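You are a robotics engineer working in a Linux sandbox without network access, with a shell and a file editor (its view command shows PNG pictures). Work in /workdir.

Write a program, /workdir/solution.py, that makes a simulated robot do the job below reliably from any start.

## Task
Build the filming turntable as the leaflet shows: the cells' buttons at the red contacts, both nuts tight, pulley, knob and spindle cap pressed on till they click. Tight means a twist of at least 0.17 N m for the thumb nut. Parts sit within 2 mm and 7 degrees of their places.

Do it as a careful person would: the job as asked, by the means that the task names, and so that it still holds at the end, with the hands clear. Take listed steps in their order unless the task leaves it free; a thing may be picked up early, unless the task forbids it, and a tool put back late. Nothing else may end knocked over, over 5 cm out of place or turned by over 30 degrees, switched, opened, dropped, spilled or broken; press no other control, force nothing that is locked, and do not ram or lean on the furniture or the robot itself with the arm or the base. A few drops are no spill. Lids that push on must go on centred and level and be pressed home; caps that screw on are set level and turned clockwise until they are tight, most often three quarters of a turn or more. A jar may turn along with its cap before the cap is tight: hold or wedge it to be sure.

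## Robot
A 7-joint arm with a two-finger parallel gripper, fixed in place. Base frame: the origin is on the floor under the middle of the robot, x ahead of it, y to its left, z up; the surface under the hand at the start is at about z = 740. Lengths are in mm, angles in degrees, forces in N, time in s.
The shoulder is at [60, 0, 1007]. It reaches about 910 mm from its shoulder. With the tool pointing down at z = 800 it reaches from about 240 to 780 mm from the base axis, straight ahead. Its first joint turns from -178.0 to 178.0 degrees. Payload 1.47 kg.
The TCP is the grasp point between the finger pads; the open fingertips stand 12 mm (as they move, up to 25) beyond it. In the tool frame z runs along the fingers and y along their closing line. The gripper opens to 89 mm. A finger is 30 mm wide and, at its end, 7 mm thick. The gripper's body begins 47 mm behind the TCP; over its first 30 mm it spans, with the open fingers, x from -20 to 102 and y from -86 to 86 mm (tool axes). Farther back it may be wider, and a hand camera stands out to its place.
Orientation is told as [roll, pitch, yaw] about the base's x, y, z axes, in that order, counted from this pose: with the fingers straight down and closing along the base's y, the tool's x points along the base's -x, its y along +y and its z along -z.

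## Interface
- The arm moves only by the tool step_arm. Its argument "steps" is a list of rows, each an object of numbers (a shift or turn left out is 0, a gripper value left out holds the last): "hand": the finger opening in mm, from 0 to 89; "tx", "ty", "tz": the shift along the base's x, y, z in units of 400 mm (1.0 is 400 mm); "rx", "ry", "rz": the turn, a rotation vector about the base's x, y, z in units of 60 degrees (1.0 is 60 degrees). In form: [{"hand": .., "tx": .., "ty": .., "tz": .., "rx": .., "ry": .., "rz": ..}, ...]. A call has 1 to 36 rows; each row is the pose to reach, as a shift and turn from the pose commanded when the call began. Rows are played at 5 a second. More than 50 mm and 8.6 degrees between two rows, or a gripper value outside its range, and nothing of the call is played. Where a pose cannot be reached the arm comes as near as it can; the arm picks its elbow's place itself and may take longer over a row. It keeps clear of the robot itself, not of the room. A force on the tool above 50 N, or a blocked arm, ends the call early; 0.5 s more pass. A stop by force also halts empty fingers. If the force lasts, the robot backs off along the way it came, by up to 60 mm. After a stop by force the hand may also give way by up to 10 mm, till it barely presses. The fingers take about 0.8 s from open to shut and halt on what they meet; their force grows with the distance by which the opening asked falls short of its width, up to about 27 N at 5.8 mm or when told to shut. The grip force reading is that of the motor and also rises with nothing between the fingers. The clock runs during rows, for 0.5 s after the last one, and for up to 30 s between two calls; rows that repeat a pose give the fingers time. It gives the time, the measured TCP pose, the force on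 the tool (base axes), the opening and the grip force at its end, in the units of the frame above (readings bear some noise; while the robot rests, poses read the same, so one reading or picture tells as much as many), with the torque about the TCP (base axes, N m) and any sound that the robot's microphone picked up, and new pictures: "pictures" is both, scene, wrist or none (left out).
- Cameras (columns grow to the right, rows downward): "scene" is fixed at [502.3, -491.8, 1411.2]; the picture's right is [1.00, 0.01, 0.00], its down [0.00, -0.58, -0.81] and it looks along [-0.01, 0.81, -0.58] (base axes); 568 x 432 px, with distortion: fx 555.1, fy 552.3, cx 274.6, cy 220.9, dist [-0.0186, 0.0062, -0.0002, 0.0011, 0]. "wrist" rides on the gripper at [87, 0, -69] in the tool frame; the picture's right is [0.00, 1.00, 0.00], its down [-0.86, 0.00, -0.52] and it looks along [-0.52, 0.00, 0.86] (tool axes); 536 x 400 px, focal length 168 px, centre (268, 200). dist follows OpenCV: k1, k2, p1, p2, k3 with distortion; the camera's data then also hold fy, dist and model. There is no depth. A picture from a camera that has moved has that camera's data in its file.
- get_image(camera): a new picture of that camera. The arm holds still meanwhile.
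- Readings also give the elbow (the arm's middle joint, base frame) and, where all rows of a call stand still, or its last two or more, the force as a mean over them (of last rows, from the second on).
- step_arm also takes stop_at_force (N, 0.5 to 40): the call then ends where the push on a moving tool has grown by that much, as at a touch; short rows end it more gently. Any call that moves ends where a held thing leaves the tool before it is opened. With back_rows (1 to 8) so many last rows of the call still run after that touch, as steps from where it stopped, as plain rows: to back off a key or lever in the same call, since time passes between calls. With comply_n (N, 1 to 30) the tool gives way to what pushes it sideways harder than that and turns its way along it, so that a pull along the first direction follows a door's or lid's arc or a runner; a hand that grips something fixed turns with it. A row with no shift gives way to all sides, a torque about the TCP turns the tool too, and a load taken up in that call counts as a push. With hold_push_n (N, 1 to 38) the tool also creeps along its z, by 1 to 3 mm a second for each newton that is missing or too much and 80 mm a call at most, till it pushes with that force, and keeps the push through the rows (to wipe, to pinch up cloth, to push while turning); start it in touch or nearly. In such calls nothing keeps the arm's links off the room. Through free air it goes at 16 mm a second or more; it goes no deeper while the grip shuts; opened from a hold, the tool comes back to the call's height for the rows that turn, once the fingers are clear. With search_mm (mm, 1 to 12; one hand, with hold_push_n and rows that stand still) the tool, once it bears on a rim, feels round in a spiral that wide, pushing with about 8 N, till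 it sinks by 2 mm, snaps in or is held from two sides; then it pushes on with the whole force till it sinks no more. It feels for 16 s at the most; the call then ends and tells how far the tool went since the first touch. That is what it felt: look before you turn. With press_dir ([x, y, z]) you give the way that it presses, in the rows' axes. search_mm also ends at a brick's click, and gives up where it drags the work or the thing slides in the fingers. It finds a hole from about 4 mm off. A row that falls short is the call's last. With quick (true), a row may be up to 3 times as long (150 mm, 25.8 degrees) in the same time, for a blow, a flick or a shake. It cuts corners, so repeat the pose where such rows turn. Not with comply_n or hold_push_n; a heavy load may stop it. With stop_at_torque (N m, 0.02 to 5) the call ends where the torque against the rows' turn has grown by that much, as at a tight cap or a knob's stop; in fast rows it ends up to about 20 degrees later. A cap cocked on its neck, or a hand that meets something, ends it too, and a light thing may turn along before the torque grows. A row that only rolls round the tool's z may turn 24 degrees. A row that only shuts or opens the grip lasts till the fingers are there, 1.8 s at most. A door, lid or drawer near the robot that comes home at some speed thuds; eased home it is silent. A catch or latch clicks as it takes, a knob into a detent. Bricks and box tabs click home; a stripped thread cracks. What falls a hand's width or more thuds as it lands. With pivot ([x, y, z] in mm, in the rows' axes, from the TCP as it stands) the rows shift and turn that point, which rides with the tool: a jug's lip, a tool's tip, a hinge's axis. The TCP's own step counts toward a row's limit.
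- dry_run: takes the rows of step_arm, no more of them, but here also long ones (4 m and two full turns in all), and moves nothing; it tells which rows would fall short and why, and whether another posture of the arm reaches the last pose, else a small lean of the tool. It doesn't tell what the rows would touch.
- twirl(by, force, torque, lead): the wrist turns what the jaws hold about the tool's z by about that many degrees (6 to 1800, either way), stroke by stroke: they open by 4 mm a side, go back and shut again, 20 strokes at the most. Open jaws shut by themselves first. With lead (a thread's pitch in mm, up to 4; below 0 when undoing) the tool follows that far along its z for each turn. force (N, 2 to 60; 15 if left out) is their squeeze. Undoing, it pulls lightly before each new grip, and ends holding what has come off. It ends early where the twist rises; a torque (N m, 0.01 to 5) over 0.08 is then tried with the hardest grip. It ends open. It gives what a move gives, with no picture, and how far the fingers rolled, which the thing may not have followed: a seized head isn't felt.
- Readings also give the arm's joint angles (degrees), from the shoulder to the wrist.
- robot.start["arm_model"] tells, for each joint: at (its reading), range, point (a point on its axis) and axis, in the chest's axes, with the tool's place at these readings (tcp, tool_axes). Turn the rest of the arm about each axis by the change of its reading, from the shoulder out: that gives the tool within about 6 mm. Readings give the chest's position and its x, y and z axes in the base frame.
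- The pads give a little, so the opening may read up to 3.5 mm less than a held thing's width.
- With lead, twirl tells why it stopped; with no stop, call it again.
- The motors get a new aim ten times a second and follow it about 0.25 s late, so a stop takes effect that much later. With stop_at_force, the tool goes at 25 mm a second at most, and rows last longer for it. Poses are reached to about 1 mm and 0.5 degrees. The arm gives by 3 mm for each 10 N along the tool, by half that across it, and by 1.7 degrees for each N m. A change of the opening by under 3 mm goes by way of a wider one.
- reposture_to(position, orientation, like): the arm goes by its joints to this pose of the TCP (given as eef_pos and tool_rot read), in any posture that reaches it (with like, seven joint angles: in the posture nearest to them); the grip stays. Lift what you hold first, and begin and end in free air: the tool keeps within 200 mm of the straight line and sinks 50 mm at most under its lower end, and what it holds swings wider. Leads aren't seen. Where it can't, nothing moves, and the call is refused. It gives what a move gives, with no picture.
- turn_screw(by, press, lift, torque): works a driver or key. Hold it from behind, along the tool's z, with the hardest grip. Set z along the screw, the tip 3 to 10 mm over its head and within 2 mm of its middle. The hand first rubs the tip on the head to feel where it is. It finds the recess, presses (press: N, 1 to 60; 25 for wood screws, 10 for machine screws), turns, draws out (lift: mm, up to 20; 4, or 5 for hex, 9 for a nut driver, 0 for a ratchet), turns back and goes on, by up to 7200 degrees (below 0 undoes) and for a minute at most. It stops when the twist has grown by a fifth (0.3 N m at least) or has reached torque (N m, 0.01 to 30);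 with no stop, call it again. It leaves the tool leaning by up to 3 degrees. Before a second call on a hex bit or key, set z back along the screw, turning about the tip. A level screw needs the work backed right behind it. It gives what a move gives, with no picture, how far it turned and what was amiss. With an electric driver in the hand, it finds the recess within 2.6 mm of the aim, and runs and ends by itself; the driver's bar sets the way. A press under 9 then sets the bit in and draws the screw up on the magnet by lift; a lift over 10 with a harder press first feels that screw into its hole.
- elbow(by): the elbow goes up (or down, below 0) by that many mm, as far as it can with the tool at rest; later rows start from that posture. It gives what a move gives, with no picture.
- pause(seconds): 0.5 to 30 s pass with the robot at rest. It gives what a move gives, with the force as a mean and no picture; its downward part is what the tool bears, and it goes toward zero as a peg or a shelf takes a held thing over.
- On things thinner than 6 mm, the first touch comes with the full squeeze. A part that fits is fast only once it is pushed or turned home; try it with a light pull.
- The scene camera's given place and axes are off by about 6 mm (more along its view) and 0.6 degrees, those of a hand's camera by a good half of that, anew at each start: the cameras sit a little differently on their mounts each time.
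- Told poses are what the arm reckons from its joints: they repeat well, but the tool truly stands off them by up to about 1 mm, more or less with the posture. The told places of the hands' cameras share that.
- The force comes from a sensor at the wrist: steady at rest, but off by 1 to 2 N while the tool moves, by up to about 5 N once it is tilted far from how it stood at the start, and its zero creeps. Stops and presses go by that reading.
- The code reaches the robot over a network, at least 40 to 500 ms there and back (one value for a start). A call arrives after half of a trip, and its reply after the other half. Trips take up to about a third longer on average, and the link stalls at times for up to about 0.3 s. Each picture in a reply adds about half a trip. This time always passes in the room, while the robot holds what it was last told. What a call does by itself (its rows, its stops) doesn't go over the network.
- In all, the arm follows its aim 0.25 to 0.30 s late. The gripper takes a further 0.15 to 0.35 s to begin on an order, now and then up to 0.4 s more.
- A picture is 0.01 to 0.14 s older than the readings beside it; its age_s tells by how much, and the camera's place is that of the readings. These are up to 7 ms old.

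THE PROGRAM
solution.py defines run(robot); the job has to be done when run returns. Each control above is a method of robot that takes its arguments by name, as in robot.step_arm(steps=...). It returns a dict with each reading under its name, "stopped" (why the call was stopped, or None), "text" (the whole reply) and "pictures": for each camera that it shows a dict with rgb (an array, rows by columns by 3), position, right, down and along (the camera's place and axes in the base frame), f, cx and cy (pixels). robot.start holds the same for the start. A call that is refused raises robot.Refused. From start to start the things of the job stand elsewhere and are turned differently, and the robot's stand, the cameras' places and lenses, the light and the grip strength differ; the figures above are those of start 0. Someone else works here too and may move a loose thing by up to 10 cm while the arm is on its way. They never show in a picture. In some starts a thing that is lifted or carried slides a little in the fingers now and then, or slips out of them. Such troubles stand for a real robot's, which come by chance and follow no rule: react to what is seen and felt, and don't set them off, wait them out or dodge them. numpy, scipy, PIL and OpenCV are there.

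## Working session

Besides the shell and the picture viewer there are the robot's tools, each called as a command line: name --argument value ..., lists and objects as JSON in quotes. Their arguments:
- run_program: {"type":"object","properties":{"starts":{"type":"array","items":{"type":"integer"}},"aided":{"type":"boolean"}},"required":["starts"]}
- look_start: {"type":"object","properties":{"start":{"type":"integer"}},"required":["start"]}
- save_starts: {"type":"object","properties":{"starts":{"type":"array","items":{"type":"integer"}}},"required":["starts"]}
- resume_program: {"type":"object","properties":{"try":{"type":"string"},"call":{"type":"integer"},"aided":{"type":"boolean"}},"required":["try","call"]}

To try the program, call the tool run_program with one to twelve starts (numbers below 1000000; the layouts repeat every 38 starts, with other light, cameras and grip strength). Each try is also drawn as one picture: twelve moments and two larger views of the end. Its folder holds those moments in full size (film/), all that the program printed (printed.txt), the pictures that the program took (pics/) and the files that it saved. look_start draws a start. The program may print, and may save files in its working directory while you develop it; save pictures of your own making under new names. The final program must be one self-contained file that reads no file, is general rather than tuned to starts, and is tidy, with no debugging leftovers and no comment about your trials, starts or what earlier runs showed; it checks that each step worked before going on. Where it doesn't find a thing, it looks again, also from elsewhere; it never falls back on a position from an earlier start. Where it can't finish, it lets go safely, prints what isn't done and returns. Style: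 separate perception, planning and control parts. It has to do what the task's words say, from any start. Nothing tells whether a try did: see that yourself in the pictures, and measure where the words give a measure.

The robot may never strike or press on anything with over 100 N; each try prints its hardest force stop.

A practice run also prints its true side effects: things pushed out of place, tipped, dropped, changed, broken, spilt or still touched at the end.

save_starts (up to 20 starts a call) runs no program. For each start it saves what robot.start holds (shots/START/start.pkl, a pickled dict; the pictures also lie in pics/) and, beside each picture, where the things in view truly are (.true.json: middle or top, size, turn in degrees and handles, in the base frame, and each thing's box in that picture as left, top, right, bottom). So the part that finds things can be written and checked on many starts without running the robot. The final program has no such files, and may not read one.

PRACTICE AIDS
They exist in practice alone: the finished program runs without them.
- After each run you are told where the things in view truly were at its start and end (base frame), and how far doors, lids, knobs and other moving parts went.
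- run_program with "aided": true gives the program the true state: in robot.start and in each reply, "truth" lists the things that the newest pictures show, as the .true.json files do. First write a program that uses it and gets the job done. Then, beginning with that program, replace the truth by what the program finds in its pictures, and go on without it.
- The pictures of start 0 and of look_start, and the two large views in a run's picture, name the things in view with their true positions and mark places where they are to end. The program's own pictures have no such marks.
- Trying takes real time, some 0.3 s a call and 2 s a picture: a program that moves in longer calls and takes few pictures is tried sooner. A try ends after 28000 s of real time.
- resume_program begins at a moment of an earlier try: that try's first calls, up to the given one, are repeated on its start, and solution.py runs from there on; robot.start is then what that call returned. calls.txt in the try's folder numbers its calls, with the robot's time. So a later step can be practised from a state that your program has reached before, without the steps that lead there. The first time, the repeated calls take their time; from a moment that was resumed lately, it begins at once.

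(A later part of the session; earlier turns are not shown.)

View /workdir/tmp/o.png

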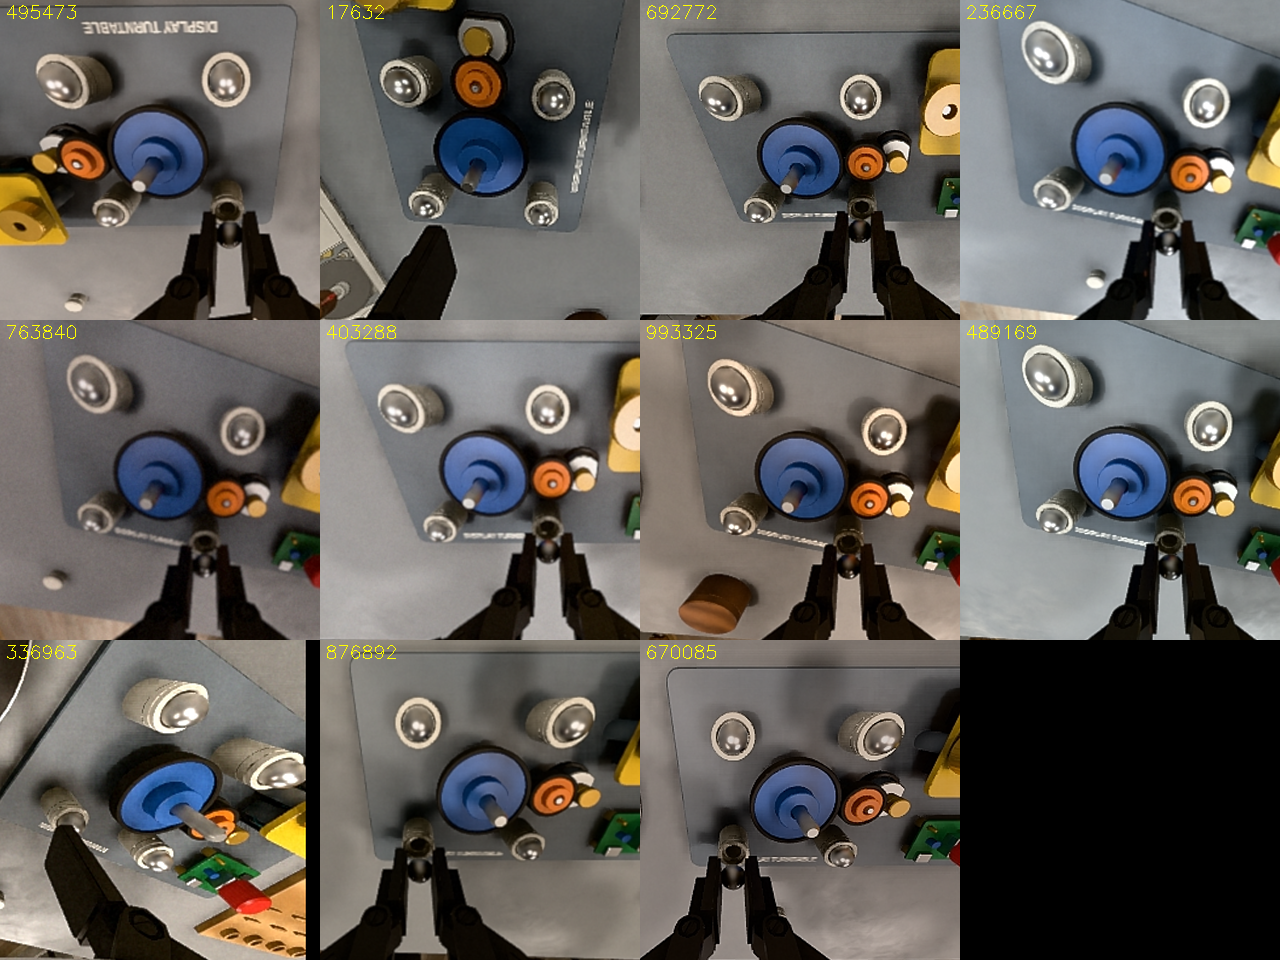

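View /workdir/runs/037_start358571/film.png

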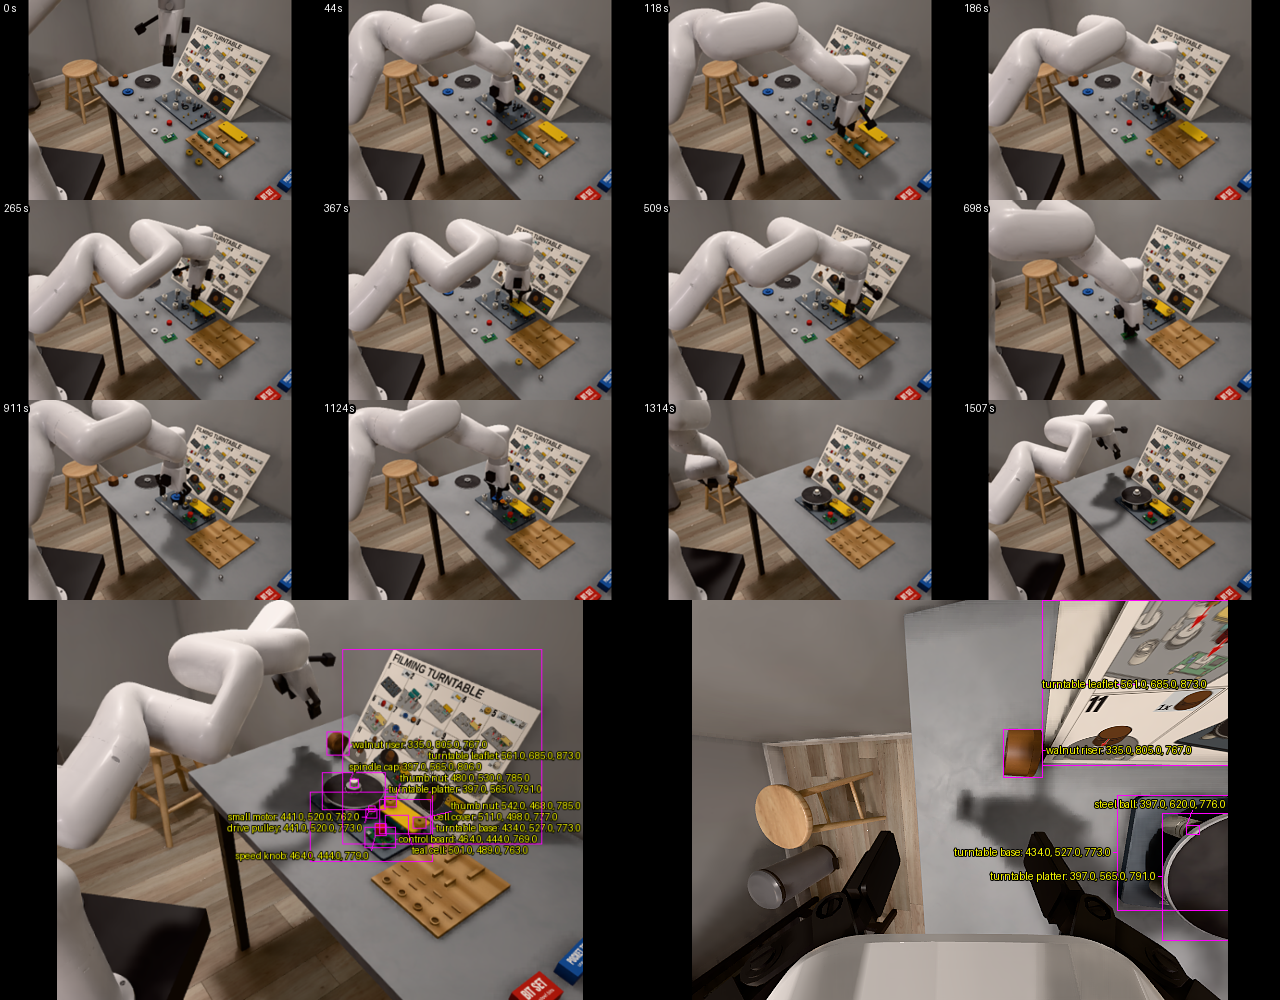

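```bash
cd /workdir && cmp solution.py tmp/final_v2.py && echo identical && python3 -m py_compile solution.py && echo compiles && wc -l solution.py && grep -nE "open\(|pickle|truth|np\.load|imread|imwrite|\.save\(" solution.py | head; grep -nE "^(import|from) " solution.py
```

```text
identical
compiles
2083 solution.py
7:import functools
8:import itertools
9:import re
10:from dataclasses import dataclass
12:import cv2
13:import numpy as np
14:from scipy import ndimage
15:from scipy.optimize import least_squares
16:from scipy.spatial.transform import Rotation
```

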